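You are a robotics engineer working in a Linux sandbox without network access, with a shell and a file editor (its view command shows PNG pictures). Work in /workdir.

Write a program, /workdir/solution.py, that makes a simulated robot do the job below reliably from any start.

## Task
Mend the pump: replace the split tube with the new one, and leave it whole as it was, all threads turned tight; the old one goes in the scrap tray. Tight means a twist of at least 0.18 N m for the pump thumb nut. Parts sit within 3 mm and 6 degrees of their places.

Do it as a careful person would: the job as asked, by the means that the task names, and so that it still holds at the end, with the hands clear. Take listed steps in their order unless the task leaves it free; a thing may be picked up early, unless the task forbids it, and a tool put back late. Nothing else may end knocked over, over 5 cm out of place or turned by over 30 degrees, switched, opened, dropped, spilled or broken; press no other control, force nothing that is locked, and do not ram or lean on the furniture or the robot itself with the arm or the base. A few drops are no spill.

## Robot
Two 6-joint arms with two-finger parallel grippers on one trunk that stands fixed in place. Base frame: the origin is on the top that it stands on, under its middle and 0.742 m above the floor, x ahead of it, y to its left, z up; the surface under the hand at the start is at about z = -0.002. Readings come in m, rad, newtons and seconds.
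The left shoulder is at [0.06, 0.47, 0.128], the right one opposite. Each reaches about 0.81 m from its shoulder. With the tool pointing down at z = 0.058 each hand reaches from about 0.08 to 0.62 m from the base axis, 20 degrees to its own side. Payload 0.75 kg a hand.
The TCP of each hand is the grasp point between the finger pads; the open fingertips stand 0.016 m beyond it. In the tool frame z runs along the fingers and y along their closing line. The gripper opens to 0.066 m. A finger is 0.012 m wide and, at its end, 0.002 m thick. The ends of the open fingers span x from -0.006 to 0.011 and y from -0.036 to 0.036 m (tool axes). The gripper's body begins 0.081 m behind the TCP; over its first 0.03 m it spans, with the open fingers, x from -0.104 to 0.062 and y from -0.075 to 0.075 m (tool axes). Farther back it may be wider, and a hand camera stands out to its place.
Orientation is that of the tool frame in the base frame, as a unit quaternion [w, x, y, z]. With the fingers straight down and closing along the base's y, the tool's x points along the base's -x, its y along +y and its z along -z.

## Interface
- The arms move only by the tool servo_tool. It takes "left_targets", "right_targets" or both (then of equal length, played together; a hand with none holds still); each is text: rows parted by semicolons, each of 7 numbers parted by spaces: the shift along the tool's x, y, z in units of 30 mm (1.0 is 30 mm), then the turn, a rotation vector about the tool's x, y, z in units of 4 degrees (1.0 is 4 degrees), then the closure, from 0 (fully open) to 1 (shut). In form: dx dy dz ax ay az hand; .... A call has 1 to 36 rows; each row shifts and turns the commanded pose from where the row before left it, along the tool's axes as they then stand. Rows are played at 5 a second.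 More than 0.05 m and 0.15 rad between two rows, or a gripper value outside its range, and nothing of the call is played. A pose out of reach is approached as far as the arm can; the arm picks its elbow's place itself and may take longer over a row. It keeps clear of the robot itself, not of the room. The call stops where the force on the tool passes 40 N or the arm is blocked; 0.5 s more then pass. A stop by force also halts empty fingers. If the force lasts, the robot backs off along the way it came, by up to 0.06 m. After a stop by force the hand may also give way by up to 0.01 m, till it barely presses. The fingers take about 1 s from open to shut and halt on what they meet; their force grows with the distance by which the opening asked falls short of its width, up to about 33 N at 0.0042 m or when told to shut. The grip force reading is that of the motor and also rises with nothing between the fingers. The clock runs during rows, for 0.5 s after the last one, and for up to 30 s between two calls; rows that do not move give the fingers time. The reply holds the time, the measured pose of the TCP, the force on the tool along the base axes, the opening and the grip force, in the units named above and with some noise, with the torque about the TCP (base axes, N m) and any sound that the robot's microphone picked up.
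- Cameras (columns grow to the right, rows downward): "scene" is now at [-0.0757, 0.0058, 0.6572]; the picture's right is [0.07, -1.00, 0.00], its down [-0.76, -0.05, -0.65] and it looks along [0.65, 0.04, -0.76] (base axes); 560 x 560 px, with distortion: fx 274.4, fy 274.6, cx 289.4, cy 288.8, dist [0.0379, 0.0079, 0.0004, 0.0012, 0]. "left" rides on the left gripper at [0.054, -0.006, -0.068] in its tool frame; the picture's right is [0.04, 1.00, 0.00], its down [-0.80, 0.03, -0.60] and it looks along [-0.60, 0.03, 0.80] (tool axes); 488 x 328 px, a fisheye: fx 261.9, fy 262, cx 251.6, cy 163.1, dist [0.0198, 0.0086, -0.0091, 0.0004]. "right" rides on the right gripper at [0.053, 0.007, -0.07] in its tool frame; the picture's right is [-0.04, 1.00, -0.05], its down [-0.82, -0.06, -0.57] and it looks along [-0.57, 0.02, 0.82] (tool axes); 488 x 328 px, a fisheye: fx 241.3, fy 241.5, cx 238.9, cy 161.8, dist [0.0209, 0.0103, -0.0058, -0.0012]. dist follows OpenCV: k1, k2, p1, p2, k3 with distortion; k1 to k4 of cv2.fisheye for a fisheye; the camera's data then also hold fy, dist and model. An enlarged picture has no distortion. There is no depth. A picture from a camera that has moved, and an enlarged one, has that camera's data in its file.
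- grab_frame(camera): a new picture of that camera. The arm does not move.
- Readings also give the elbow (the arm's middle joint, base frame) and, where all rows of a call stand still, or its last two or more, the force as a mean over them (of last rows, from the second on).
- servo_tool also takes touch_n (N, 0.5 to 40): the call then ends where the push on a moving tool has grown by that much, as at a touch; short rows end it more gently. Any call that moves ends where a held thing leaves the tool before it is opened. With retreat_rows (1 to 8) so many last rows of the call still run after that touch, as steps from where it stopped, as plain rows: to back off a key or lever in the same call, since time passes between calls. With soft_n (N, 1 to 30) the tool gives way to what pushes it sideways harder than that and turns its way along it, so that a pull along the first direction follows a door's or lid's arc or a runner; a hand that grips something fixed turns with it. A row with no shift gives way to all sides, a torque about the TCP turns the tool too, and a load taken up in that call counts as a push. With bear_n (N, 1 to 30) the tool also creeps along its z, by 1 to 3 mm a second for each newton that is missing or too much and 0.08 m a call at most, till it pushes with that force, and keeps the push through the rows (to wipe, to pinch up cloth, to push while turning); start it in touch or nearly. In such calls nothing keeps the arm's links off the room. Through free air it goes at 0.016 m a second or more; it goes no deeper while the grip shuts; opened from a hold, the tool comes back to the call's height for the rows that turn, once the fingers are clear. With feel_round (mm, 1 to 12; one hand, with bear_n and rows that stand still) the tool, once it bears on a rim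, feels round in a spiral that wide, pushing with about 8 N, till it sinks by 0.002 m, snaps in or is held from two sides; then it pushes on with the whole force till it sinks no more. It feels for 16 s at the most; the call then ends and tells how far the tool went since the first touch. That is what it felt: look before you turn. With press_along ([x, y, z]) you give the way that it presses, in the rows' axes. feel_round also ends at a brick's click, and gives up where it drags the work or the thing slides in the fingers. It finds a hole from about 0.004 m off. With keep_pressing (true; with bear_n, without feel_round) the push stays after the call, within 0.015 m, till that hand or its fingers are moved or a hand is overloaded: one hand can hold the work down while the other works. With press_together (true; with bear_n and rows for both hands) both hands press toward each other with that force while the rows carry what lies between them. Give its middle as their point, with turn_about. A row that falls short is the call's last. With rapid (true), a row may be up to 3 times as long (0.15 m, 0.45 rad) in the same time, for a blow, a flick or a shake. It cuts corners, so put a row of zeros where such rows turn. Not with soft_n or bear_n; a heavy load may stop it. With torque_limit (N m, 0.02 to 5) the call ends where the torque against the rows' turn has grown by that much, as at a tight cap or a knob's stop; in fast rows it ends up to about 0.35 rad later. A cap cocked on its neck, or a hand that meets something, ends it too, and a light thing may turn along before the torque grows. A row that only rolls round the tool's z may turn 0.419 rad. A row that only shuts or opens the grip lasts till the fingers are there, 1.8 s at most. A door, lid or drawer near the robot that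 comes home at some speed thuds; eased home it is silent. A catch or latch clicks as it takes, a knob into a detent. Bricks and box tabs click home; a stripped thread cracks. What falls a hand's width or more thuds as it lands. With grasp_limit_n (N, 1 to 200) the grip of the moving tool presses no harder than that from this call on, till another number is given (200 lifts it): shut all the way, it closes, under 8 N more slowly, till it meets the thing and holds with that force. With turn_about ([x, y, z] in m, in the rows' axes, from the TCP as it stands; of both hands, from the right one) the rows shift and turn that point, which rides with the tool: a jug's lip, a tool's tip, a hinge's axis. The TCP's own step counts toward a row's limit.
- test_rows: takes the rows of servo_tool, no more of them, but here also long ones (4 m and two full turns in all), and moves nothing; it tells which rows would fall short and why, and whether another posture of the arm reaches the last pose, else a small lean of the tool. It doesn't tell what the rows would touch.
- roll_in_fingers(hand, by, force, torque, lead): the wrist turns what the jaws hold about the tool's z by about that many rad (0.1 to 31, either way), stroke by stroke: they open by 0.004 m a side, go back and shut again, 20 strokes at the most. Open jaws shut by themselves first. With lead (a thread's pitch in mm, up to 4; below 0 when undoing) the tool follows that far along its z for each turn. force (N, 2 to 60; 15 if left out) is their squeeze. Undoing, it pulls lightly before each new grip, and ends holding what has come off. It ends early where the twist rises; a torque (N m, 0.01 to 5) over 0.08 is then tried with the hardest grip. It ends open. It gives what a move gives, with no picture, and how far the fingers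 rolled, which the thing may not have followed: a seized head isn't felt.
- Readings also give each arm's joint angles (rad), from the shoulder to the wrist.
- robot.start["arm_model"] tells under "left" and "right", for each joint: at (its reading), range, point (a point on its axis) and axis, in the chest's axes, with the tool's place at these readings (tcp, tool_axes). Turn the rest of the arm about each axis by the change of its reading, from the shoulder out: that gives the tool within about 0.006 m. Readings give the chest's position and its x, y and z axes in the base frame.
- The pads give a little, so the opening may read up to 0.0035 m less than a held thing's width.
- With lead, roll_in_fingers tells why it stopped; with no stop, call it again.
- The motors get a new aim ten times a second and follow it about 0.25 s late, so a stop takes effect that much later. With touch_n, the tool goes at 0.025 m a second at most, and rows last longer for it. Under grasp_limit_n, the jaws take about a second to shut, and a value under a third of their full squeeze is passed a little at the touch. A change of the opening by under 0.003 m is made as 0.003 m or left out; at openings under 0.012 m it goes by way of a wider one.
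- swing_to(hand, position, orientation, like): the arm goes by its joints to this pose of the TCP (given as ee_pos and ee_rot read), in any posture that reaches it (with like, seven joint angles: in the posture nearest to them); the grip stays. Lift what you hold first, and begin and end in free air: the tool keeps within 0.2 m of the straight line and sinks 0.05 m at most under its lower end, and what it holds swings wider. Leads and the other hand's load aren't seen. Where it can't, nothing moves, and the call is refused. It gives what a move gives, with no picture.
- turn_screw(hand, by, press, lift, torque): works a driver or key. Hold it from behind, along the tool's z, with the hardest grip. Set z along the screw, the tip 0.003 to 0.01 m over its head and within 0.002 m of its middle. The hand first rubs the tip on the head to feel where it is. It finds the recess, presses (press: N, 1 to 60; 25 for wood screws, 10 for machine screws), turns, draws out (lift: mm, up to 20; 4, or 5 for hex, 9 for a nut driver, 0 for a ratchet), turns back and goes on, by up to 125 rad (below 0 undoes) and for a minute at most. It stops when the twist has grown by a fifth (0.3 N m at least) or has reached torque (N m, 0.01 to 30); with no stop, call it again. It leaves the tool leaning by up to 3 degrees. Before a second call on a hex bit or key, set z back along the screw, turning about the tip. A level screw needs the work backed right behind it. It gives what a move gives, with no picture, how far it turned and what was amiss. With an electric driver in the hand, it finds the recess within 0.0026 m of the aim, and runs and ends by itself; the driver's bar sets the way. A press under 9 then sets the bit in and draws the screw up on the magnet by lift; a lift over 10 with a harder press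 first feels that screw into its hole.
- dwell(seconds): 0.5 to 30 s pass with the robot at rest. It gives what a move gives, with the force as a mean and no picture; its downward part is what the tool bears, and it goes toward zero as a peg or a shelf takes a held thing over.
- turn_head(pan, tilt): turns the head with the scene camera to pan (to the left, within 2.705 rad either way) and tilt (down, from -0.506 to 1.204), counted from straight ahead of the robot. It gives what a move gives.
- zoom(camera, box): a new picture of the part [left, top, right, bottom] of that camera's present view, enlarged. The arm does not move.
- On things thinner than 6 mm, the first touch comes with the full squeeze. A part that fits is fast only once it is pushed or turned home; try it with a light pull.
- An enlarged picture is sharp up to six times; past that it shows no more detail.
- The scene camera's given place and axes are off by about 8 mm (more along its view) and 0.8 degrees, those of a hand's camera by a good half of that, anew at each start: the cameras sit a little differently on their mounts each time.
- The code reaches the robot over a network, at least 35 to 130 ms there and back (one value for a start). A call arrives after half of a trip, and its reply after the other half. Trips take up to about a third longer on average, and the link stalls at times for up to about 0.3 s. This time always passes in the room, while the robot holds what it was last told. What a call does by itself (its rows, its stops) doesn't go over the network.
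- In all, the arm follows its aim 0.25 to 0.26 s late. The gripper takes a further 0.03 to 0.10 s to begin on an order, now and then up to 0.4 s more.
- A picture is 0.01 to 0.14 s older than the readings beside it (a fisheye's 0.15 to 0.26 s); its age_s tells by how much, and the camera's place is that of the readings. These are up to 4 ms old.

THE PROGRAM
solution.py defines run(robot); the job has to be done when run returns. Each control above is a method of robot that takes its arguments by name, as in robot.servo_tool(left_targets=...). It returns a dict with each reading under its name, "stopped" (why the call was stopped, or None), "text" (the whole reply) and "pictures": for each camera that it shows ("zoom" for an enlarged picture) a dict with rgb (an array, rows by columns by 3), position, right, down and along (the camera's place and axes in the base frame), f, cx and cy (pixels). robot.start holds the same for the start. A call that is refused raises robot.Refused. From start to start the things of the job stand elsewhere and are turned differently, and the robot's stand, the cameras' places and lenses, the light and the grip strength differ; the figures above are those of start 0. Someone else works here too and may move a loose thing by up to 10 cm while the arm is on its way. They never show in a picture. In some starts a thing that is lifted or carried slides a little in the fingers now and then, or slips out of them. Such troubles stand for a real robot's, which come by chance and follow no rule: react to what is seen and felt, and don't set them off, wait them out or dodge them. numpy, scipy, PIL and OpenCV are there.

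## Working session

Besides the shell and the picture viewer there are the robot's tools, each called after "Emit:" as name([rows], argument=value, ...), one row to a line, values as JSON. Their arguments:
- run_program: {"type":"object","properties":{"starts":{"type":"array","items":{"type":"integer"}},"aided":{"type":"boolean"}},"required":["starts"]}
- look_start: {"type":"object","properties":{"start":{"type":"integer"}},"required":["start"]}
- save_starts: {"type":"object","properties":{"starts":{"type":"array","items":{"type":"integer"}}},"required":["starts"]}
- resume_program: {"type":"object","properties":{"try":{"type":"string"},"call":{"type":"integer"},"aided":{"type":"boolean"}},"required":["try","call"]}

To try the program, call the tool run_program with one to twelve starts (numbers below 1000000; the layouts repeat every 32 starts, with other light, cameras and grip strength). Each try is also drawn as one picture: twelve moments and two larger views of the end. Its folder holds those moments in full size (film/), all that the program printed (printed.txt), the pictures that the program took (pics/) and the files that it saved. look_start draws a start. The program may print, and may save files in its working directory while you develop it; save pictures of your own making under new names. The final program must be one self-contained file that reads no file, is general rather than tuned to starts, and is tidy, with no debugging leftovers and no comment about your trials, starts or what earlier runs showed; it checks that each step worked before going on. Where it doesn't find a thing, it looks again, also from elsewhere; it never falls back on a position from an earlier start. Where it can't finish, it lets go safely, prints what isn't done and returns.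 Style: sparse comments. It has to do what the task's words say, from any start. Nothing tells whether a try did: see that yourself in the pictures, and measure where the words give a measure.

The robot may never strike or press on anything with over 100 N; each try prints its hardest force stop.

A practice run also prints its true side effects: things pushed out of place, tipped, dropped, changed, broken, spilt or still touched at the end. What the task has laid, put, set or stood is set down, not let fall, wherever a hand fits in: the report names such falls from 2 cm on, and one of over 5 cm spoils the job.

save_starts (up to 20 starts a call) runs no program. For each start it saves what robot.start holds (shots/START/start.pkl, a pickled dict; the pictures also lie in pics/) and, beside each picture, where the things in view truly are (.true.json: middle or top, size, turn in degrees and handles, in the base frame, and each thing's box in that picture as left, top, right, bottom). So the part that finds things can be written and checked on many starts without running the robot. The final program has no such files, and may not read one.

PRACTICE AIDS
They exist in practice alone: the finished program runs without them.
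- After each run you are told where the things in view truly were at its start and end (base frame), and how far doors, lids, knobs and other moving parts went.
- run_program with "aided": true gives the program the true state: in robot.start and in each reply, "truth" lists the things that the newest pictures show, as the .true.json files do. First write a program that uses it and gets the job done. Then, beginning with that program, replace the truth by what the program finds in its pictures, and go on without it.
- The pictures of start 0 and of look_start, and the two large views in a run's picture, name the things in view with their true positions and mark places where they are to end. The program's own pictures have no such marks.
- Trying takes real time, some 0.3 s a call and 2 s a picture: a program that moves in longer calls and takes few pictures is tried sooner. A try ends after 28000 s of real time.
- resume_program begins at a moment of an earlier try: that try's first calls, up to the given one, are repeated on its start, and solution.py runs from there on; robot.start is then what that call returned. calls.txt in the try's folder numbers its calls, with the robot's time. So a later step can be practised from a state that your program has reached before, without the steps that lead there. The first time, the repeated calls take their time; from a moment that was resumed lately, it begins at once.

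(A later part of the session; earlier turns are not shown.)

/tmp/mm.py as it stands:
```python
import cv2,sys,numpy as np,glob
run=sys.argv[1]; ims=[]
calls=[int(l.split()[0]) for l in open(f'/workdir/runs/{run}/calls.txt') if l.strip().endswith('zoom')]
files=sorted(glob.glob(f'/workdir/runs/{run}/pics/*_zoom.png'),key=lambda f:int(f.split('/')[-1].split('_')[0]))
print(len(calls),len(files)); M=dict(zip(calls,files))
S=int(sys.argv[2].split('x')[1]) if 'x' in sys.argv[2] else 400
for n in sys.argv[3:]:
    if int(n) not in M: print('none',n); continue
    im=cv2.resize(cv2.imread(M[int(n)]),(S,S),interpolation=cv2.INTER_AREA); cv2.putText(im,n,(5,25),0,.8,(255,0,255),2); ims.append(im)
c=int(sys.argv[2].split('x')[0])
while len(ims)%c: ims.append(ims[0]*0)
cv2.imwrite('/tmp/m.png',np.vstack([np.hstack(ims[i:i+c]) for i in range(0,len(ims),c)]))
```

```bash
cd /workdir && sed -n 433,1099p solution.py
```

```text
# ---------------------------------------------------------------- arms

JOINTS = [0, 1, 3, 4, 5, 6]
FULL_GAP = 0.066
TIP = 0.016


class Link:
    """The robot, with its latest readings."""

    def __init__(self, robot):
        self.robot, self.last = robot, robot.start

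    def __call__(self, name, **arguments):
        try:
            reply = getattr(self.robot, name)(**arguments)
        except self.robot.Refused as refusal:
            raise Trouble(f'{name} was refused: {refusal}')
        if 'left_ee_pos' in reply:
            self.last = reply
        return reply


class Chain:
    def __init__(self, model, chest):
        self.at = np.array(model['at'])[JOINTS]
        self.point = np.array(model['point'])[JOINTS] + chest
        self.axis = unit(np.array(model['axis'])[JOINTS])
        axes = Rotation.from_matrix(np.array(model['tool_axes']).T).as_matrix()
        self.home = pose(axes, np.array(model['tcp']) + chest)
        self.shoulder, self.lengths = self.point[1], norm(np.diff(self.point[[1, 2, 4]], axis=0))
        self.wrist = apply(inv(self.home), self.point[4])
        self.sense = np.sign(self.axis[5] @ axes[:, 2])
        self.axis[5], self.point[5] = self.sense * axes[:, 2], self.home[:3, 3]

    def forward(self, q):
        T, axes, points = np.eye(4), [], []
        for axis, point, angle in zip(self.axis, self.point, q - self.at):
            axes.append(T[:3, :3] @ axis)
            points.append(apply(T, point))
            R = rotv(axis * angle)
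            T = T @ pose(R, point - R @ point)
        T = T @ self.home
        return T, np.vstack([np.cross(axes, T[:3, 3] - np.array(points)).T, np.array(axes).T])

    def stretch(self, T):
        return norm(apply(T, self.wrist) - self.shoulder)

    def inverse(self, T, q=None):
        fresh = q is None
        if fresh:
            now, then = (apply(P, self.wrist) - self.shoulder for P in (T, self.home))
            swing = wrap(np.arctan2(now[1], now[0]) - np.arctan2(then[1], then[0]))
            q = np.array([self.at[0] + swing * self.axis[0, 2], 0.3, 1.3, 0, 1.5, 0])
            F, J = self.forward(q)
            q[5] = wrap(yaw_of(T) - yaw_of(F)) * np.sign(J[5, 5])
        for _ in range(40):
            F, J = self.forward(q)
            error = miss(T, F)
            if np.abs(error).max() < 1e-6:
                break
            d = np.linalg.solve(J.T @ J + 1e-6 * np.eye(6), J.T @ error)
            q = q + d * min(1, 0.25 / max(np.abs(d).max(), 1e-9))
        return wrap(q) if fresh else q


class Arm:
    """One arm. Its poses are true ones: the readings corrected by what its camera has seen."""

    STRETCH = 0.597
    SAG = 0.008
    # A fading shake of the wrist, which frees its joints from their friction.
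    DITHER = np.outer([1, -0.8, 0.6, -0.4, 0.2, 0], [0, 0, 0, 0.02, 0.02, 0.02])

    def __init__(self, link, side):
        start = link.last
        self.link, self.side, self.sign = link, side, 1 if side == 'left' else -1
        self.chain = Chain(start['arm_model'][side], np.array(start['chest position']))
        self.lens = start['pictures'][side]
        self.told_mount = inv(self.read()) @ camera_pose(self.lens)
        self.mount = self.told_mount
        self.offsets, self.base, self.fix = np.zeros(6), np.zeros(6), np.zeros(6)
        self.aim = self.joints()
        self.closure = 0.0

    def reading(self, name):
        return self.link.last[f'{self.side}_{name}']

    def read(self):
        w, x, y, z = self.reading('ee_rot')
        return pose(Rotation.from_quat([x, y, z, w]).as_matrix(), self.reading('ee_pos'))

    def gap(self):
        return self.reading('finger_gap')

    def torque(self):
        """The twist against a forward roll of the hand."""
        return -self.read()[:3, 2] @ self.reading('torque')

    def joints(self):
        q = np.array(self.reading('joint angles'))[JOINTS]
        T, J = self.chain.forward(q)
        w = np.array([100, 100, 100, 1, 1, 1])
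        return q + np.linalg.solve(J.T @ (w[:, None] * J) + np.eye(6), J.T @ (w * miss(self.read(), T)))

    def pose(self, q=None):
        q = self.joints() if q is None else q
        return nudged(self.chain.forward(q + self.offsets)[0], self.base + self.fix)

    def camera(self):
        return self.pose() @ self.mount

    def solve(self, T, near=None):
        T = nudged(T, -self.base - self.fix)
        over = max(0.0, self.chain.stretch(T) - self.STRETCH)
        T[:3, 3] -= over * unit(apply(T, self.chain.wrist) - self.chain.shoulder) * [1.1, 1.1, 0]
        if near is not None:
            return self.chain.inverse(T, near + self.offsets) - self.offsets
        return wrap(self.chain.inverse(T) - self.offsets)

    def facing(self, p, turn=0.0):
        """Fingers down at a point, with the wrist turned that far from its middle."""
        d = np.asarray(p) - self.chain.shoulder
        return pose(rz(np.arctan2(d[1], d[0]) - turn) @ DOWN, p)

    def turned(self):
        return self.chain.sense * (self.joints() + self.offsets)[5]

    def posture(self, tools):
        """The stretch of the arm, and the turn and the bend of the wrist, for an array of tool poses."""
        d = tools[..., :3, :3] @ self.chain.wrist + tools[..., :3, 3] - self.chain.shoulder
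        stretch, (upper, fore) = norm(d), self.chain.lengths
        fold = np.arccos(np.clip((stretch ** 2 + fore ** 2 - upper ** 2) / (2 * stretch * fore), -1, 1))
        slope = (np.arcsin(d[..., 2] / stretch) - fold)[..., None]
        forearm = np.cos(slope) * unit(d * [1, 1, 0]) + np.sin(slope) * [0, 0, 1]
        x, y, z = np.einsum('...ij,...i->j...', tools[..., :3, :3], forearm)
        return stretch, np.arctan2(y, -x), np.arctan2(np.hypot(x, y), z)

    def send(self, aims, **options):
        """Play joint aims as rows of tool steps; tells whether a limit of torque ended them."""
        steps, q = [], self.aim
        for aim in aims:
            d = untwist(inv(self.chain.forward(q)[0]) @ self.chain.forward(aim)[0])
            angle = max(norm(d[3:]), abs(aim[5] - q[5]))
            count = int(max(norm(d[:3]) / 0.045, angle / (0.14 if (aim - q)[:5].any() else 0.41))) + 1
            steps += [q + (aim - q) * (k + 1) / count for k in range(count)]
            q = aim
        for first in range(0, len(steps), 36):
            rows, T = [], self.chain.forward(self.aim)[0]
            for aim in steps[first:first + 36]:
                N = self.chain.forward(aim)[0]
                row = np.r_[untwist(inv(T) @ N) / np.repeat([0.03, 4 * DEG], 3), self.closure]
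                rows.append(' '.join(f'{v:.5f}' for v in row))
                T = N
            reply = self.link('servo_tool', **{f'{self.side}_targets': ';'.join(rows)}, **options)
            self.aim = aim
            if reply['stopped'] or 'out of reach' in reply['text']:
                self.aim = self.joints()
                if 'torque grew' in str(reply['stopped']):
                    return True
                raise Trouble(f"the {self.side} arm stopped: {reply['stopped'] or 'out of reach'}")
        return False

    def go(self, *goals, step=0.035, rest=1, dither=False):
        """Straight lines through the goals."""
        q, T, aims = self.aim, self.pose(self.aim), []
        for goal in goals:
            begin, end = q, self.solve(goal)
            roll = abs(end[5] - q[5])
            angle = max(norm(miss(goal, T)[3:]), roll + abs(end[0] - q[0]) * (roll > 1.5))
            count = int(max(norm(goal[:3, 3] - T[:3, 3]) / step, angle / 0.13)) + 1
            for t in np.arange(1, count + 1) / count:
                blend = begin + t * (end - begin)
                q = self.solve(pose(self.pose(blend)[:3, :3], (T + t * (goal - T))[:3, 3]), blend)
                aims.append(q)
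            T = goal
        self.send(aims + (list(q + self.DITHER) if dither else [q] * rest))

    def trim(self, error, point, gain):
        """The change of aim that moves a point of the tool by the error, sparing the joints that stick most."""
        T, J = self.chain.forward(self.joints() + self.offsets)
        J[:3] += np.cross(J[3:].T, T[:3, :3] @ point).T
        free, w, dq = [1, 3, 4, 5], 1 / spread(0.1, 0.3, 1.2, 0.3), np.zeros(6)
        dq[free] = np.linalg.lstsq(w[:, None] * J[:, free], w * error, rcond=None)[0]
        if norm((error - J @ dq)[3:]) > 2.5 * DEG:
            dq = np.linalg.solve(J, error)
        return gain * dq

    def settle(self, goal, allowed, point=(0, 0, TIP), tries=5):
        """Bring a point of the tool to its place; tells whether it was there already."""
        at = shift(*point)
        for attempt in range(tries):
            error = miss(goal @ at, self.pose() @ at)
            e = np.abs(error / allowed)
            if max(norm(e[:2]), e[2], norm(e[3:5]), e[5]) < 1:
                return attempt == 0
            aim = self.aim.copy()
            if error[2] > allowed[2]:
                aim[1] = min(aim[1], self.joints()[1] - self.SAG)
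            elif self.lag() > 0.009:
                error[2] = 0
            self.send(aim + self.trim(error, point, 0.7 if norm(error[:3]) > 2 * MM else 0.4) + self.DITHER)
        return False

    def close_in(self, goal, allowed):
        """Settle for a grip, and go on with it if the hand hangs too low."""
        self.settle(goal, allowed, tries=3)
        if self.height() < goal[2, 3] - 2 * MM:
            self.settle(goal, allowed, tries=4)

    def relax(self):
        self.send([self.joints()])

    def height(self):
        return self.pose()[2, 3]

    def lag(self):
        """How far the command lies below the hand."""
        return self.height() - self.pose(self.aim)[2, 3]

    def rise(self, height, step=0.008):
        self.go(shift(z=height) @ self.pose(self.aim), step=step, rest=0)

    def dip(self, depth):
        """Go down by the shoulder alone, so that no other joint slips sideways."""
        self.send([self.aim - np.eye(6)[1] * depth / self.chain.forward(self.aim)[1][2, 1]])

    def bear(self, lead):
        """Set how far the shoulder's command lies below it: about a newton for each mm beyond its friction."""
        lever = -self.chain.forward(self.aim)[1][2, 1]
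        self.dip(lead - lever * (self.aim - self.joints())[1])

    def lower(self, depth, step=0.003, straight=True):
        """Go down by that much; tells False if the hand comes to bear on something first."""
        goal, free_lag = self.height() - depth, max(self.lag(), 0.007)
        while self.height() > goal:
            if self.lag() > free_lag + 1.2 * step:
                return False
            before = self.height()
            if straight:
                self.rise(-step)
            else:
                self.dip(step)
            if before - self.height() > 0.7 * step:
                free_lag = min(self.lag(), 0.015)
        return True

    def wiggle(self, size, drift=0):
        """Swelling and fading circles of the wrist, while the aim drifts."""
        t = np.linspace(0, 1, 22)[:, None]
        a = 7 * np.pi * t
        circles = np.c_[0 * a, 0 * a, 0 * a, np.cos(a), np.sin(a), np.sin(1.6 * a)]
        self.send(self.aim + np.minimum(3 * t, 1) * drift + size * np.sin(np.pi * t) * circles)

    def roll(self, angle, step=0.4, **options):
        count = int(abs(angle) / step) + 1
        angles = self.chain.sense * angle * np.arange(1, count + 1) / count
        return self.send(self.aim + np.outer(angles, np.eye(6)[5]), **options)

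    def rolled(self):
        return self.chain.sense * self.aim[5]

    def roll_to(self, angle, step=0.4, **options):
        return angle != self.rolled() and self.roll(angle - self.rolled(), step, **options)

    def grip(self, gap, **options):
        self.closure = float(np.clip(1 - gap / FULL_GAP, 0, 1))
        self.send([self.aim] * 3, **options)
        return self.gap()


# ---------------------------------------------------------------- what is where

class Part:
    """A thing with a shape. Its holder is an arm, the pump, the tray or nothing."""

    period, scaled, good = 2 * np.pi, True, 0.52

    def __init__(self, name, plan, holder=None, seat=(0, 0, 0)):
        self.name, self.plan, self.holder, self.seat_mm = name, plan, holder, np.array(seat)
        self.local, self.expected, self.askew = None, np.eye(4), False

    def resize(self, scale):
        self.mm = scale * MM if self.scaled else MM
        self.shape, self.seat = build(self.plan, self.mm / MM), shift(*self.seat_mm * self.mm)
        self.corners = np.vstack([solid.v for solid in self.shape if solid.weight])
        self.middle = (self.corners.min(0) + self.corners.max(0)) / 2
        self.radius = norm((self.corners - self.middle)[:, :2]).max()

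    def pose(self):
        return self.holder.pose() @ self.local if self.holder else self.local

    def put(self, holder, T=None):
        T = self.pose() if T is None else T
        self.holder, self.local, self.askew = holder, inv(holder.pose()) @ T if holder else T, False

    def forget(self):
        if self.local is not None:
            self.expected, self.holder, self.local = self.pose() @ shift(*self.middle), None, None

    def standing(self, spot, yaw):
        return pose(rz(yaw), spot) @ shift(*-self.middle[:2])

    def ways_to_stand(self, spot):
        turns = np.arange(0, self.period - 0.01, 10 * DEG) - self.period / 2
        return [self.standing(spot, yaw_of(self.expected) + turn) for turn in turns]


class Pump(Part):
    good = 0.42


class Tray(Part):
    period, scaled = np.pi, False


class Piece(Part):
    """A part that is handled. In mm: where it is gripped, its width there, the lift that frees it."""

    turns, leans = np.arange(0, 360, 30), (0, -5, 5, -10, 10, -15, 15, -20, 20)
    lead_in = lean_on = (0, 0)
    tilts, perches = (0, 15, 30), (23.5,)

    def grasps(self):
        axes = [rz(turn * DEG) @ DOWN @ rotv([0, lean * DEG, 0]) for turn in self.turns for lean in self.leans]
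        return [pose(R, np.array(self.grip) * self.mm) @ shift(z=4 * MM - TIP) for R in axes]

    def opening(self):
        return self.width * self.mm + 0.018

    def resting(self, R):
        """The pose in which the part, so turned, touches the ground at the origin."""
        T = pose(R) @ shift(*-self.middle)
        return shift(z=-apply(T, self.corners)[:, 2].min()) @ T

    def ways_to_fall(self, spot):
        turns = [turn for turn in np.arange(-4, 5) * 10 * DEG if abs(turn) < self.period / 2]
        tilts = [rotv(tilt * rz(way)[0]) for tilt in np.array(self.tilts) * DEG
                 for way in np.linspace(0, 2 * np.pi, 1 + int(23 * np.sin(tilt)), endpoint=False)]
        return [shift(*spot) @ self.resting(tilt @ rz(yaw_of(self.expected) + turn)) for tilt in tilts for turn in turns]


class Nut(Piece):
    period, leans, tilts = np.pi / 6, (0, -20, 20, -65, 65, -90, 90, -143, 143), (0, 30, 60, 90, 150, 180)
    grip, width, free, home = (0, 0, 8), 26, 15.5, 8.5


class Cover(Piece):
    period = np.pi
    grip, width, free, home = (0, 0, 11.5), 22, 20, 1.5
< truncated lines 351-411 >
...ne]
        return [part for part in self.parts if part not in lost and part.holder not in lost]

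    def held_by(self, holder):
        return [part for part in self.parts if part.holder is holder]

    def from_seat(self, part):
        return inv(self.pump.pose() @ part.seat) @ part.pose()

    def height(self, part):
        return self.from_seat(part)[2, 3]

    def inset(self, part, solid, point):
        """How far a point lies inside the outline of a slab of that part."""
        P = apply(inv(part.pose()), point)[..., :2]
        return np.minimum(P - solid.v.min(0)[:2], solid.v.max(0)[:2] - P).min(-1)

    def ground(self, xy):
        """The point there on the tray's floor, the board or the table."""
        point, board = np.r_[xy[:2], 0], self.pump.shape[-1]
        for part, slab in ((self.tray, self.tray.shape[0]), (self.pump, board)):
            if part.local is not None and self.inset(part, slab, point) > 0:
                return point + [0, 0, part.pose()[2, 3] + slab.v[:, 2].max() + slab.r]
        table = board.v[:, 2].min() - board.r
        return point + [0, 0, -table if self.pump.local is None else self.pump.pose()[2, 3] + table]

    def room(self, points, without):
        """At least how far each point is from the head's post, the leaflet and the other parts."""
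        room = norm(points[..., :2]) - 0.045
        things = [(part.pose(), part.shape) for part in self.known() if part is not without]
        for T, shape in things + [(self.pump.pose(), self.leaflet)]:
            P = apply(inv(T), points)
            for solid in shape:
                near = norm(P - solid.centre) - solid.reach < room
                if solid.weight and near.any():
                    room[near] = np.minimum(room[near], (P[near] @ solid.n.T + solid.d).max(1))
        return room

    def zoom(self, eye, points, margin=0.05):
        """An enlarged picture that shows these points as far as the camera does."""
        P = apply(inv(eye.camera()), points)
        xy = np.clip(P[:, :2] / np.maximum(P[:, 2:], 0.01), [-1.1, -0.7], [1.1, 0.7])
        low, high = xy.min(0) - margin, xy.max(0) + margin
        mid, half = (low + high) / 2, np.clip((high - low) / 2, 0.05, 0.8)
        c = lens_pixels(eye.lens, mid + half * np.array([[-1, -1], [-1, 1], [1, -1], [1, 1]]))
        height, width = eye.lens['rgb'].shape[:2]
        frame = np.clip([c[:2, 0].max(), c[::2, 1].max(), c[2:, 0].min(), c[1::2, 1].min()], 0, [width, height] * 2)
        return View(self.link('zoom', camera=eye.side, box=[int(round(v)) for v in frame])['pictures']['zoom'])

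    def picture(self, eye, parts, margin=0.05):
        return self.zoom(eye, np.vstack([apply(part.pose(), part.corners) for part in parts]), margin)

    def covered(self, eye, view, parts, margin):
        return view.covered([apply(inv(eye.camera()) @ part.pose(), part.corners) for part in parts], margin)

    def overview(self):
        """The head's picture of the whole work area, and the pixels of the known pieces in it."""
        self.head.fix = np.zeros(6)
        view = self.zoom(self.head, [(x, y, 0) for x in (0, 0.55) for y in (-0.42, 0.42)], 0)
        return view, self.covered(self.head, view, [part for part in self.known() if isinstance(part, Piece)], 2)

    def changes(self):
        """The spots where something unknown has turned up since the first overview, the largest first."""
        (first, taken_then), (view, taken) = self.first_view, self.overview()
        then, now = (cv2.GaussianBlur(v.rgb, (0, 0), 1.2) for v in (first, view))
        changed = norm(now - then * np.median((now + 10) / (np.abs(then) + 10), (0, 1))) > 17
        unsure = changed | taken_then | self.covered(self.head, view, [self.pump], 1)
        self.last_view = view, ~ndimage.binary_dilation(unsure, iterations=2)
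        fresh = ndimage.binary_opening(changed & ~taken & ~taken_then, np.ones((3, 3)))
        stats, middles = cv2.connectedComponentsWithStats(np.uint8(ndimage.binary_dilation(fresh, iterations=3)))[2:]
        camera, areas = self.head.camera(), stats[1:, cv2.CC_STAT_AREA]
        rays = view.rays(middles[1:]) @ camera[:3, :3].T
        spots = camera[:2, 3] + rays[:, :2] * (0.02 - camera[2, 3]) / rays[:, 2:]
        return [spots[k] for k in np.argsort(-areas) if areas[k] > 120 and (np.abs(spots[k]) < (0.5, 0.42)).all()][:2]

    def ruled_out(self, part, T):
        """Whether the last overview shows that the part does not lie like that, or its twin lies there."""
        if self.last_view is None or not isinstance(part, Piece):
            return False
        twins = [other for other in self.known() if type(other) is type(part) and other is not part]
        if any(norm(apply(T, part.middle) - apply(twin.pose(), twin.middle)) < 0.016 for twin in twins):
            return True
        view, vacant = self.last_view
        points = np.vstack([solid.centre + 0.7 * (solid.v[::len(solid.v) // 8] - solid.centre) for solid in part.shape])
        uv = np.round(view.pixels(apply(inv(self.head.place) @ T, points))).astype(int)
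        uv = uv[((uv >= 0) & (uv < view.size)).all(1)]
        return vacant[uv[:, 1], uv[:, 0]].sum() > 0.3 * len(points)

    def measure(self, eye, view, loose, sway=None, also=(), **search):
        """Fit the loose parts (each with its spread) and the camera (with its sway) to a picture."""
        parts = self.known()
        shapes = [part.shape for part in parts] + [build(fingers_plan(arm.gap())) for arm in self.arms]
        rest = {other: other.pose() for other in self.arms}
        bare = nudged(eye.pose(), -eye.fix)
        fix, sway = (eye.fix, np.zeros(6)) if sway is None else (np.zeros(6), sway)
        sigma = np.array([sway, *loose.values()])

        def locals_of(x):
            moves = (x.reshape(-1, 6) * sigma)[1:]
            pivots = [shift(*(inv(p.local)[:3, 3] if p.holder in self.arms else p.middle)) for p in loose]
            return {part: part.local @ at @ twist(d) @ inv(at) for part, d, at in zip(loose, moves, pivots)}

        def place(x):
            moved, frames = locals_of(x), {**rest, None: np.eye(4), eye: nudged(bare, fix + x[:6] * sway)}
            for part in parts:
                frames[part] = frames[part.holder] @ moved.get(part, part.local)
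            to_camera = inv(frames[eye] @ eye.mount)
            return [to_camera @ frames[thing] for thing in parts + self.arms]

        wanted = {part: parts.index(part) for part in (*loose, *also)}
        try:
            x, edges = fit(view, shapes, place, list(wanted.values()), sigma.size, **search)
        except Trouble:
            return Sight(eye, eye.fix, {}, 0, dict.fromkeys(loose, 0))
        scores = {part: edges.score([wanted[part]] + [wanted[p] for p in also if p.holder is part]) for part in loose}
        strain = 0.02 * max(np.abs(x[:6]).max() - 3, 0)
        return Sight(eye, fix + x[:6] * sway, locals_of(x), edges.score() - strain, scores)

    def refind(self, eye, view, part, doubt, least=0):
        """Fit one part, and what sits on it, from farther off; gives the score, or zero if the fit is not adopted."""
        first, sights = part.local, []
        round_part, sway = isinstance(part, Nut), spread(0, 8 if eye is self.head else 2, 0, 0)
        for turn in (0, part.period / 2) if round_part else (0,):
            part.local = first @ pose(rz(turn))
            sights.append(self.measure(eye, view, {part: doubt}, sway, self.held_by(part), search=70,
                                       turns=(0,) if round_part else np.arange(-3, 4) * 3 * DEG,
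                                       growths=(0.94, 1, 1.06)))
        part.local = first
        best = max(sights, key=lambda sight: sight.score)
        if best.score <= (least or part.good):
            return 0
        best.accept()
        return best.score

    def look_at(self, eye, part, doubt):
        """Measure a part by itself; tells whether it was seen."""
        distance = norm(apply(part.pose(), part.middle) - eye.camera()[:3, 3])
        view = self.picture(eye, [part], 0.025 / distance)
        sight = self.measure(eye, view, {part: doubt}, self.SWAY)
        if sight.score < 0.7 and self.refind(eye, view, part, 2 * doubt, max(sight.score, part.good)):
            return True
        if sight.score > part.good:
            sight.accept()
        return sight.score > part.good

    def look_at_pump(self, arm, part, doubt):
        """Measure a part against the pump in one picture; tells whether both were seen."""
        others = [other for other in self.held_by(self.pump) if other is not part]
        view = self.picture(arm, [self.pump, part, *others])
        for again in (False, True):
            loose = {self.pump: spread(0.8, 0, 0, 0.5), part: doubt}
            sight = max((self.measure(arm, view, loose, self.SWAY, others, steady=steady) for steady in (6, 0)),
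                        key=lambda sight: sight.score + sight.scores[part])
            poor = [thing for thing in (self.pump, part) if sight.scores[thing] < thing.good + 0.04 - 0.14 * again]
            if not poor:
                sight.accept()
                return True
            for thing in () if again else poor:
                self.refind(arm, view, thing, spread(6, 0, 0, 3) if thing is self.pump else 3 * doubt)
        return False

    def guesses(self, eye, part, spot, ways, within):
        """For each way the part may lie around a spot, its best score in a picture and its pose there; best first."""
        group, eye.fix, found = [part] + self.held_by(part), np.zeros(6), []
        square = np.array([[-1, -1, 0], [-1, 1, 0], [1, -1, 0], [1, 1, 0]])
        view, camera = self.zoom(eye, spot + square * (within + part.radius), 0.7 * within), eye.camera()
        others = [other for other in self.known() if other not in group]
        shapes = [member.shape for member in group]
        for other in others:
            shapes.append([solid for solid in other.shape if apply(other.pose(), solid.v)[:, 2].max() < spot[2] + MM])
            if type(other) is type(part):
                view.rgb[self.covered(eye, view, [other], 6)] = np.median(view.rgb, (0, 1))
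        reach = 1.2 * within * view.f / apply(inv(camera), spot)[2]
        for T in ways(spot):
            part.put(None, T)
            poses = [inv(camera) @ thing.pose() for thing in group + others]
            edges = Edges(view, shapes, poses, range(len(group)), 6)
            score, moved = edges.slide(poses, reach)
            a, b = (camera[:3, :3] @ view.rays(uv.mean(0)) for uv in (edges.project(poses)[0], moved))
            drop = max(apply(T, part.middle)[2], spot[2]) - camera[2, 3]
            found.append((score, shift(*drop * (b / b[2] - a / a[2])) @ T))
        return sorted([guess for guess in found if not self.ruled_out(part, guess[1])], key=lambda guess: -guess[0])

    def search(self, eye, part, spot, least=0, askew=False):
        """Look for a part around a spot, and adopt a pose that scores over `least`; gives its score or zero."""
        best, tried, size = (0, part.local, part.askew), [], part.radius / MM
        ways, doubt = part.ways_to_stand, spread(15, 0, 0, 8)
        if askew:
            ways, doubt = part.ways_to_fall, spread(size / 8, size / 8, 10, 8)
        try:
            guesses = self.guesses(eye, part, spot, ways, self.TILE / 2)
            if guesses and askew and isinstance(part, Nut):
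                guesses = self.guesses(eye, part, np.r_[apply(guesses[0][1], part.middle)[:2], spot[2]], ways, 0.018)
        except Trouble:
            guesses = []
        for score, T in guesses:
            if score < max(0.15, 0.7 * guesses[0][0]) or len(tried) >= (6 if askew else 1 if best[0] > 0.8 else 3):
                break
            if any(norm(miss(T, other) / spread(30, 30, 25, 35)) < 1 for other in tried):
                continue
            tried.append(T)
            part.local, middle = None, apply(T, part.middle)
            sightline = middle + np.outer(np.arange(30), unit(eye.camera()[:3, 3] - middle)) * 4 * MM
            if part is self.pump or self.room(sightline, part).min() > 0:
                part.local = T if askew else part.standing(self.ground(middle), yaw_of(T))
                # A nut on its head also passes for one that stands, but not the other way round.
                bonus = 0.12 * (tilt_of(T) > 165 * DEG)
                score = self.refind(eye, self.picture(eye, [part]), part, doubt, max(best[0], least) - bonus)
                if score and not self.ruled_out(part, part.pose()):
                    best = score + bonus, part.local, askew
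        score, part.local, part.askew = best
        return score

    def tiles(self, near):
        spots = [np.array([x, y]) * self.TILE + [0.11, 0] for x in range(4) for y in range(-3, 4)]
        return sorted(spots, key=lambda spot: norm(spot - near))

    def calibrate_mount(self, arm):
        """Find the hand camera's true place from the open fingers in its picture."""
        tips = [(x, y, z) for x in (-0.02, 0.015) for y in (-0.04, 0.04) for z in (-0.01, 0.025)]
        view = self.zoom(arm, apply(arm.pose(), tips))
        sigma = spread(2.5, 5, 0.25, 0.25)
        x, edges = fit(view, [build(fingers_plan(arm.gap()))], lambda x: [inv(arm.told_mount @ twist(x * sigma))],
                       [0], 6, search=40, growths=(0.88, 0.94, 1, 1.06, 1.12))
        if edges.score() > 0.6:
            arm.mount = arm.told_mount @ twist(x * sigma)
        return edges.score() > 0.6

    def calibrate(self, sights):
        """Joint offsets, the pump's place and the parts' size from several views of the pump."""
        first, sigma = self.pump.local, np.r_[np.array([1, 0.7, 0.7, 3, 2, 4]) * DEG, [2 * MM] * 3]
        errors = {self.left: slice(5, 14), self.right: slice(14, 23), self.head: slice(23, 29)}

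        def adopt(x):
            self.pump.local = nudged(first, np.r_[x[:3], 0, 0, x[3]] * spread(30, 6, 0, 6))
            self.head.place = camera_pose(self.head.lens) @ twist(x[errors[self.head]] * spread(5, 9, 0.5, 0.5))
            for arm in self.arms:
                arm.offsets, arm.base[:3] = np.split(x[errors[arm]] * sigma, [6])
            return 1.03 + 0.04 * x[4]

        def residuals(x):
            scale, out = adopt(x), [x]
            for eye, q, T in sights:
                seen = self.pump.local @ pose(T[:3, :3], T[:3, 3] * scale)
                if eye is self.head:
                    pump = self.head.place @ inv(seen) @ self.pump.local
                    out.append(miss(pump, self.pump.local) / spread(1.5, 1.5, 0.5, 0.2))
                else:
                    out.append(miss(seen @ inv(eye.mount), eye.pose(q)) / spread(0.6, 0.6, 0.3, 0.2))
            return np.concatenate(out)

        for eye in errors:
            eye.fix = np.zeros(6)
        solution = least_squares(residuals, np.zeros(29), loss='soft_l1', max_nfev=30, ftol=1e-4)
        self.resize(adopt(solution.x))
```

```bash
cd /workdir && python3 /tmp/mm.py 046_start1021 4x350 256 267 289 308 332 364 385 426 467 490 531 538 && cp /tmp/m.png /tmp/m2.png; sed -n 1,323p solution.py
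```

```text
163 163
"""Replace the tube of a roller pump: nuts off, cover off, tubes swapped, cover on, nuts tight."""
import cv2
import numpy as np
from scipy import ndimage
from scipy.optimize import least_squares
from scipy.spatial import ConvexHull
from scipy.spatial.transform import Rotation

MM = 1e-3
DEG = np.pi / 180
DOWN = np.diag([-1.0, 1.0, -1.0])


class Trouble(Exception):
    """A step did not work."""


# ---------------------------------------------------------------- poses

def pose(R=None, p=(0, 0, 0)):
    T = np.eye(4)
    if R is not None:
        T[:3, :3] = R
    T[:3, 3] = p
    return T


def shift(x=0.0, y=0.0, z=0.0):
    return pose(None, (x, y, z))


def rotv(v):
    return cv2.Rodrigues(np.array(v, float))[0]


def logr(T):
    return Rotation.from_matrix(T[:3, :3]).as_rotvec()


def rz(angle):
    return rotv([0, 0, angle])


def inv(T):
    return pose(T[:3, :3].T, -T[:3, :3].T @ T[:3, 3])


def apply(T, points):
    return np.asarray(points) @ T[:3, :3].T + T[:3, 3]


def twist(x):
    return pose(rotv(x[3:6]), x[:3])


def untwist(T):
    return np.r_[T[:3, 3], logr(T)]


def nudged(T, x):
    return pose(rotv(x[3:6]) @ T[:3, :3], T[:3, 3] + x[:3])


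def miss(goal, T):
    return np.r_[goal[:3, 3] - T[:3, 3], logr(goal[:3, :3] @ T[:3, :3].T)]


def norm(v):
    return np.linalg.norm(v, axis=-1)


def unit(v):
    return v / np.maximum(norm(v), 1e-12)[..., None]


def wrap(angle):
    return (angle + np.pi) % (2 * np.pi) - np.pi


def yaw_of(T):
    return np.arctan2(T[1, 0], T[0, 0])


def tilt_of(T):
    return np.arccos(np.clip(T[2, 2], -1, 1))


def spread(side, up, tilt, turn):
    """Standard deviations of a pose, given in mm and degrees."""
    return np.array([side * MM, side * MM, up * MM, tilt * DEG, tilt * DEG, turn * DEG])


# ---------------------------------------------------------------- fitting shapes to pictures

# Colours count for more than brightness, which changes with the hand's shadow.
VIVID = (1.6 * np.eye(3) - 0.7 / 3).astype(np.float32)


class Solid:
    """Convex hull of some points, grown by a rounding radius."""

    def __init__(self, points, radius, colour, weight=1.0, alpha=1.0, shade=0.28):
        self.v, self.r = np.array(points, float), radius
        self.colour, self.weight, self.alpha, self.shade = colour @ VIVID, weight, alpha, shade
        hull = ConvexHull(self.v)
        eq = hull.equations
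        edges = np.array([(*np.delete(corners, k), f, g)
                          for f, (corners, others) in enumerate(zip(hull.simplices, hull.neighbors))
                          for k, g in enumerate(others) if f < g and eq[f, :3] @ eq[g, :3] < 0.9999])
        self.ends, self.sides = edges[:, :2], eq[edges[:, 2:], :3]
        eq = eq[np.unique(np.round(eq[:, :3], 4) + 0.0, axis=0, return_index=True)[1]]
        self.n, self.d = eq[:, :3], eq[:, 3] - radius
        self.centre = self.v.mean(0)
        self.reach = norm(self.v - self.centre).max() + 2 * radius

    def hit(self, eye, rays):
        to = self.centre - eye
        near = np.flatnonzero(to @ to - (rays @ to) ** 2 < self.reach ** 2)
        slope = rays[near] @ self.n.T
        t = -(self.n @ eye + self.d) / np.where(np.abs(slope) < 1e-12, 1e-12, slope)
        enter = np.where(slope < 0, t, -np.inf)
        ok = (enter.max(1) < np.where(slope < 0, np.inf, t).min(1)) & (enter.max(1) > 0)
        return near[ok], enter[ok].max(1), self.n[enter[ok].argmax(1)]

    def outline(self, eye, pitch):
        a, b = self.v[self.ends[:, 0]], self.v[self.ends[:, 1]]
        front = np.einsum('ekj,ej->ek', self.sides, eye - a) > self.r
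        rim = front[:, 0] != front[:, 1]
        crease = front.all(1) & ((self.sides[:, 0] * self.sides[:, 1]).sum(1) < 0.6)
        e = np.flatnonzero(rim | crease)
        arc = np.r_[0, np.cumsum(norm(unit(a[e] - eye) - unit(b[e] - eye)))]
        at = np.interp(np.arange(pitch / 2, arc[-1] - 1e-9, pitch), arc, np.arange(len(arc)))
        e = e[at.astype(int)]
        points = a[e] + at[:, None] % 1 * (b - a)[e]
        mid = unit(self.sides[e].sum(1))
        out = unit(np.cross((b - a)[e], points - eye))
        out *= np.where((out * mid).sum(1) < 0, -1, 1)[:, None]
        return points + self.r * np.where(rim[e, None], out, mid), out, np.where(rim[e], 1, 0.3) * self.weight


def camera_pose(picture):
    U, _, V = np.linalg.svd(np.column_stack([picture['right'], picture['down'], picture['along']]))
    return pose(U @ V, picture['position'])


def lens_pixels(picture, xy):
    xy = np.asarray(xy, float)
    r, k = np.maximum(norm(xy), 1e-9), picture.get('dist')
    if k is None:
        gain = np.ones_like(r)
    elif picture.get('model') == 'fisheye':
        t = np.arctan(r)
        gain = t * (1 + k[0] * t ** 2 + k[1] * t ** 4 + k[2] * t ** 6 + k[3] * t ** 8) / r
    else:
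        gain = 1 + k[0] * r ** 2 + k[1] * r ** 4
    return xy * gain[..., None] * [picture['f'], picture.get('fy', picture['f'])] + [picture['cx'], picture['cy']]


class View:
    """An enlarged picture, which is a plain pinhole view."""

    def __init__(self, picture):
        self.rgb, self.f = picture['rgb'].astype(np.float32) @ VIVID, picture['f']
        self.c = np.array([picture['cx'], picture['cy']])
        self.size = np.array(self.rgb.shape[1::-1])
        self.told = camera_pose(picture)
        self.blurred = {}

    def pixels(self, points):
        return points[..., :2] / np.maximum(points[..., 2:], 1e-4) * self.f + self.c

    def rays(self, uv):
        return unit(np.concatenate([(uv - self.c) / self.f, np.ones(np.shape(uv)[:-1] + (1,))], -1))

    def covered(self, clouds, margin):
        """The pixels of the things that have these corners."""
        mask = np.zeros(self.rgb.shape[:2], np.uint8)
        for points in clouds:
            outline = cv2.convexHull(np.clip(self.pixels(points), -1e4, 1e4).astype(np.int32))
            for thickness in (cv2.FILLED, 2 * margin):
                cv2.drawContours(mask, [outline], 0, 1, thickness)
        return mask > 0

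    def sample(self, uv, blur):
        if blur not in self.blurred:
            self.blurred[blur] = cv2.GaussianBlur(self.rgb, (0, 0), blur)
        return cv2.remap(self.blurred[blur], uv.astype(np.float32), None, cv2.INTER_LINEAR,
                         borderMode=cv2.BORDER_REPLICATE)


def trace(view, shapes, poses, uv):
    """Expected colour and depth at some pixels; the poses are in the camera's frame."""
    rays = view.rays(uv)
    depth, colour = np.full(len(rays), 9.0), np.full((len(rays), 3), 165.0)
    for opaque in (True, False):
        for shape, T in zip(shapes, poses):
            eye, local, up = inv(T)[:3, 3], rays @ T[:3, :3], view.told[2, :3] @ T[:3, :3]
            for solid in shape:
                if (solid.alpha == 1) != opaque:
                    continue
                k, t, n = solid.hit(eye, local)
                ok = t < depth[k]
                lit = solid.colour * (1 - solid.shade * np.minimum(1 - n[ok] @ up, 1))[:, None]
                colour[k[ok]] += solid.alpha * (lit - colour[k[ok]])
                if opaque:
                    depth[k[ok]] = t[ok]
    return colour, depth


class Edges:
    """Points on the visible edges of the wanted shapes, with the colour step expected across each."""

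    def __init__(self, view, shapes, poses, wanted, pitch=4.0):
        rows = []
        for i in wanted:
            T = poses[i]
            for solid in shapes[i]:
                if solid.weight:
                    P, N, w = solid.outline(inv(T)[:3, 3], pitch / view.f)
                    rows.append(np.c_[P, N, apply(T, P), N @ T[:2, :3].T, w, np.full(len(P), i)])
        A = np.vstack(rows)
        uv = view.pixels(A[:, 6:9])
        inside = (A[:, 8] > 0.01) & (uv > 3).all(1) & (uv < view.size - 4).all(1)
        A, uv = A[inside], uv[inside]
        n, k, far = unit(A[:, 9:11]), len(A), norm(A[:, 6:9])
        colour, depth = trace(view, shapes, poses, np.r_[uv + 2.5 * n, uv - 2.0 * n])
        step = colour[:k] - colour[k:]
        ok = (np.minimum(depth[:k], depth[k:] + 6 * MM) > far * (1 - 5 / view.f) - 2 * MM) & (norm(step) > 22)
        if ok.sum() < 12:
            raise Trouble('nothing of it is in view')
        self.view, self.P, self.N, self.shape = view, A[ok, :3], A[ok, 3:6], A[ok, 12].astype(int)
        self.step, self.contrast = unit(step[ok]), norm(step[ok])
        self.w = A[ok, 11] * np.clip(self.contrast / 70, 0, 1)
        self.found = np.zeros(ok.sum())

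    def project(self, poses):
        T = np.array(poses)[self.shape]
        points = np.einsum('nij,nj->ni', T[:, :3, :3], self.P) + T[:, :3, 3]
        return self.view.pixels(points), unit(np.einsum('nij,nj->ni', T[:, :2, :3], self.N))

    def match(self, uv, n, reach, blur):
        """How far along its normal each edge lies in the picture, and how clearly it shows."""
        d = max(0.5, blur / 2)
        s = np.arange(-int(reach / d) - 2, int(reach / d) + 3) * d
        line = uv[:, None] + s[None, :, None] * n[:, None]
        beside = n[:, None, ::-1] * [1, -1] * 1.5 * max(1, blur)
        values = sum(self.view.sample(line + k * beside, blur) for k in (-1, 0, 1)) / 3
        slope = (values[:, 2:] - values[:, :-2]) * 1.25 * np.hypot(blur, 1.0) / d
        g = np.einsum('nkc,nc->nk', slope, self.step)
        g *= np.clip(g / (norm(slope) + 1e-6), 0, 1)
        mid = g[:, 1:-1]
        strength = np.maximum(mid, 0) / (0.5 * self.contrast[:, None])
        peak = (mid >= g[:, 2:]) & (mid > g[:, :-2]) & (mid > 7)
        merit = peak * strength / (1 + strength) * np.exp(-(s[2:-2] / reach) ** 2)
        i, k = np.arange(len(uv)), merit.argmax(1)
        a, b, c = g[i, k], g[i, k + 1], g[i, k + 2]
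        off = s[k + 2] + d * np.clip(0.5 * (a - c) / np.minimum(a - 2 * b + c, -1e-6), -0.5, 0.5)
        return off, peak[i, k] * np.clip(2 * strength[i, k] - 0.2, 0, 1)

    def slide(self, poses, reach, turns=(0,), growths=(1,)):
        """The shift, turn and growth in the picture that match best: its score and the moved points."""
        uv, n = self.project(poses)
        k = 3 if reach < 45 else 4
        small = cv2.GaussianBlur(self.view.rgb, (0, 0), 0.8 * k)[::k, ::k]
        G = np.concatenate([cv2.Sobel(small, -1, 1, 0), cv2.Sobel(small, -1, 0, 1)], 2) / 8
        G /= norm(G)[..., None] + 8
        d = np.arange(-int(reach / k) - 1, int(reach / k) + 2)
        size = [cv2.getOptimalDFTSize(v + len(d)) for v in G.shape[:2]]
        spectrum = np.fft.rfft2(G, size, (0, 1))
        expected = np.c_[self.step * n[:, :1], self.step * n[:, 1:]] * (self.w / self.w.sum())[:, None]
        mid, best = uv.mean(0), (-1, uv)
        for turn in turns:
            for growth in growths:
                moved = (uv - mid) @ rz(turn)[:2, :2].T * growth + mid
                p = np.round(moved / k).astype(int)
                stamp = np.zeros(size + [6], np.float32)
                np.add.at(stamp, (p[:, 1] % size[0], p[:, 0] % size[1]), expected)
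                score = np.fft.irfft2((spectrum * np.fft.rfft2(stamp, axes=(0, 1)).conj()).sum(2), size)[np.ix_(d, d)]
                y, x = np.unravel_index(score.argmax(), score.shape)
                if score[y, x] > best[0]:
                    best = (score[y, x], moved + [d[x] * k, d[y] * k])
        return best

    def score(self, shapes=None):
        w = self.w if shapes is None else self.w * np.isin(self.shape, shapes)
        return w @ self.found / (w.sum() + 2)


def fit(view, shapes, place, wanted, size, search=0, turns=(0,), growths=(1,), steady=0):
    """Fit x, which has a unit normal prior; place(x) gives the poses of the shapes in the camera's frame.

    The last `steady` entries of x move only in the fine stages.
    """
    x, eye = np.zeros(size), np.eye(size)

    def linearise():
        uv, n = edges.project(place(x))
        return uv, n, np.stack([(edges.project(place(x + 1e-3 * d))[0] - uv) / 1e-3 for d in eye], -1)

    stages = [(10, 2.0), (6, 1.2), (3, 0.7), (2.5, 0.7)]
    if search:
        edges = Edges(view, shapes, place(x), wanted)
        goal = edges.slide(place(x), search, turns, growths)[1]
        for _ in range(3):
            uv, _, J = linearise()
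            J = J.reshape(-1, size)
            x += np.linalg.solve(2 * J.T @ J / len(J) + eye, 2 * J.T @ (goal - uv).ravel() / len(J) - x)
        stages.insert(0, (16, 3.0))
    for reach, blur in stages:
        edges = Edges(view, shapes, place(x), wanted)
        _, n, J = linearise()
        J = np.einsum('nk,nkj->nj', n, J) * (np.arange(size) < size - steady * (reach > 5))
        for _ in range(3):
            off, seen = edges.match(*edges.project(place(x)), reach, blur)
            dx = np.zeros(size)
            for width in (1, 0.5, 0.3, 0.3):
                w = edges.w * seen / (1 + ((off - J @ dx) / (width * reach)) ** 2) ** 2 * 0.6 / reach
                dx = np.linalg.solve(J.T @ (w[:, None] * J) + eye, J.T @ (w * off) - x)
                edges.found = seen * (np.abs(off - J @ dx) < 1.6)
            x += dx
    return x, edges
```

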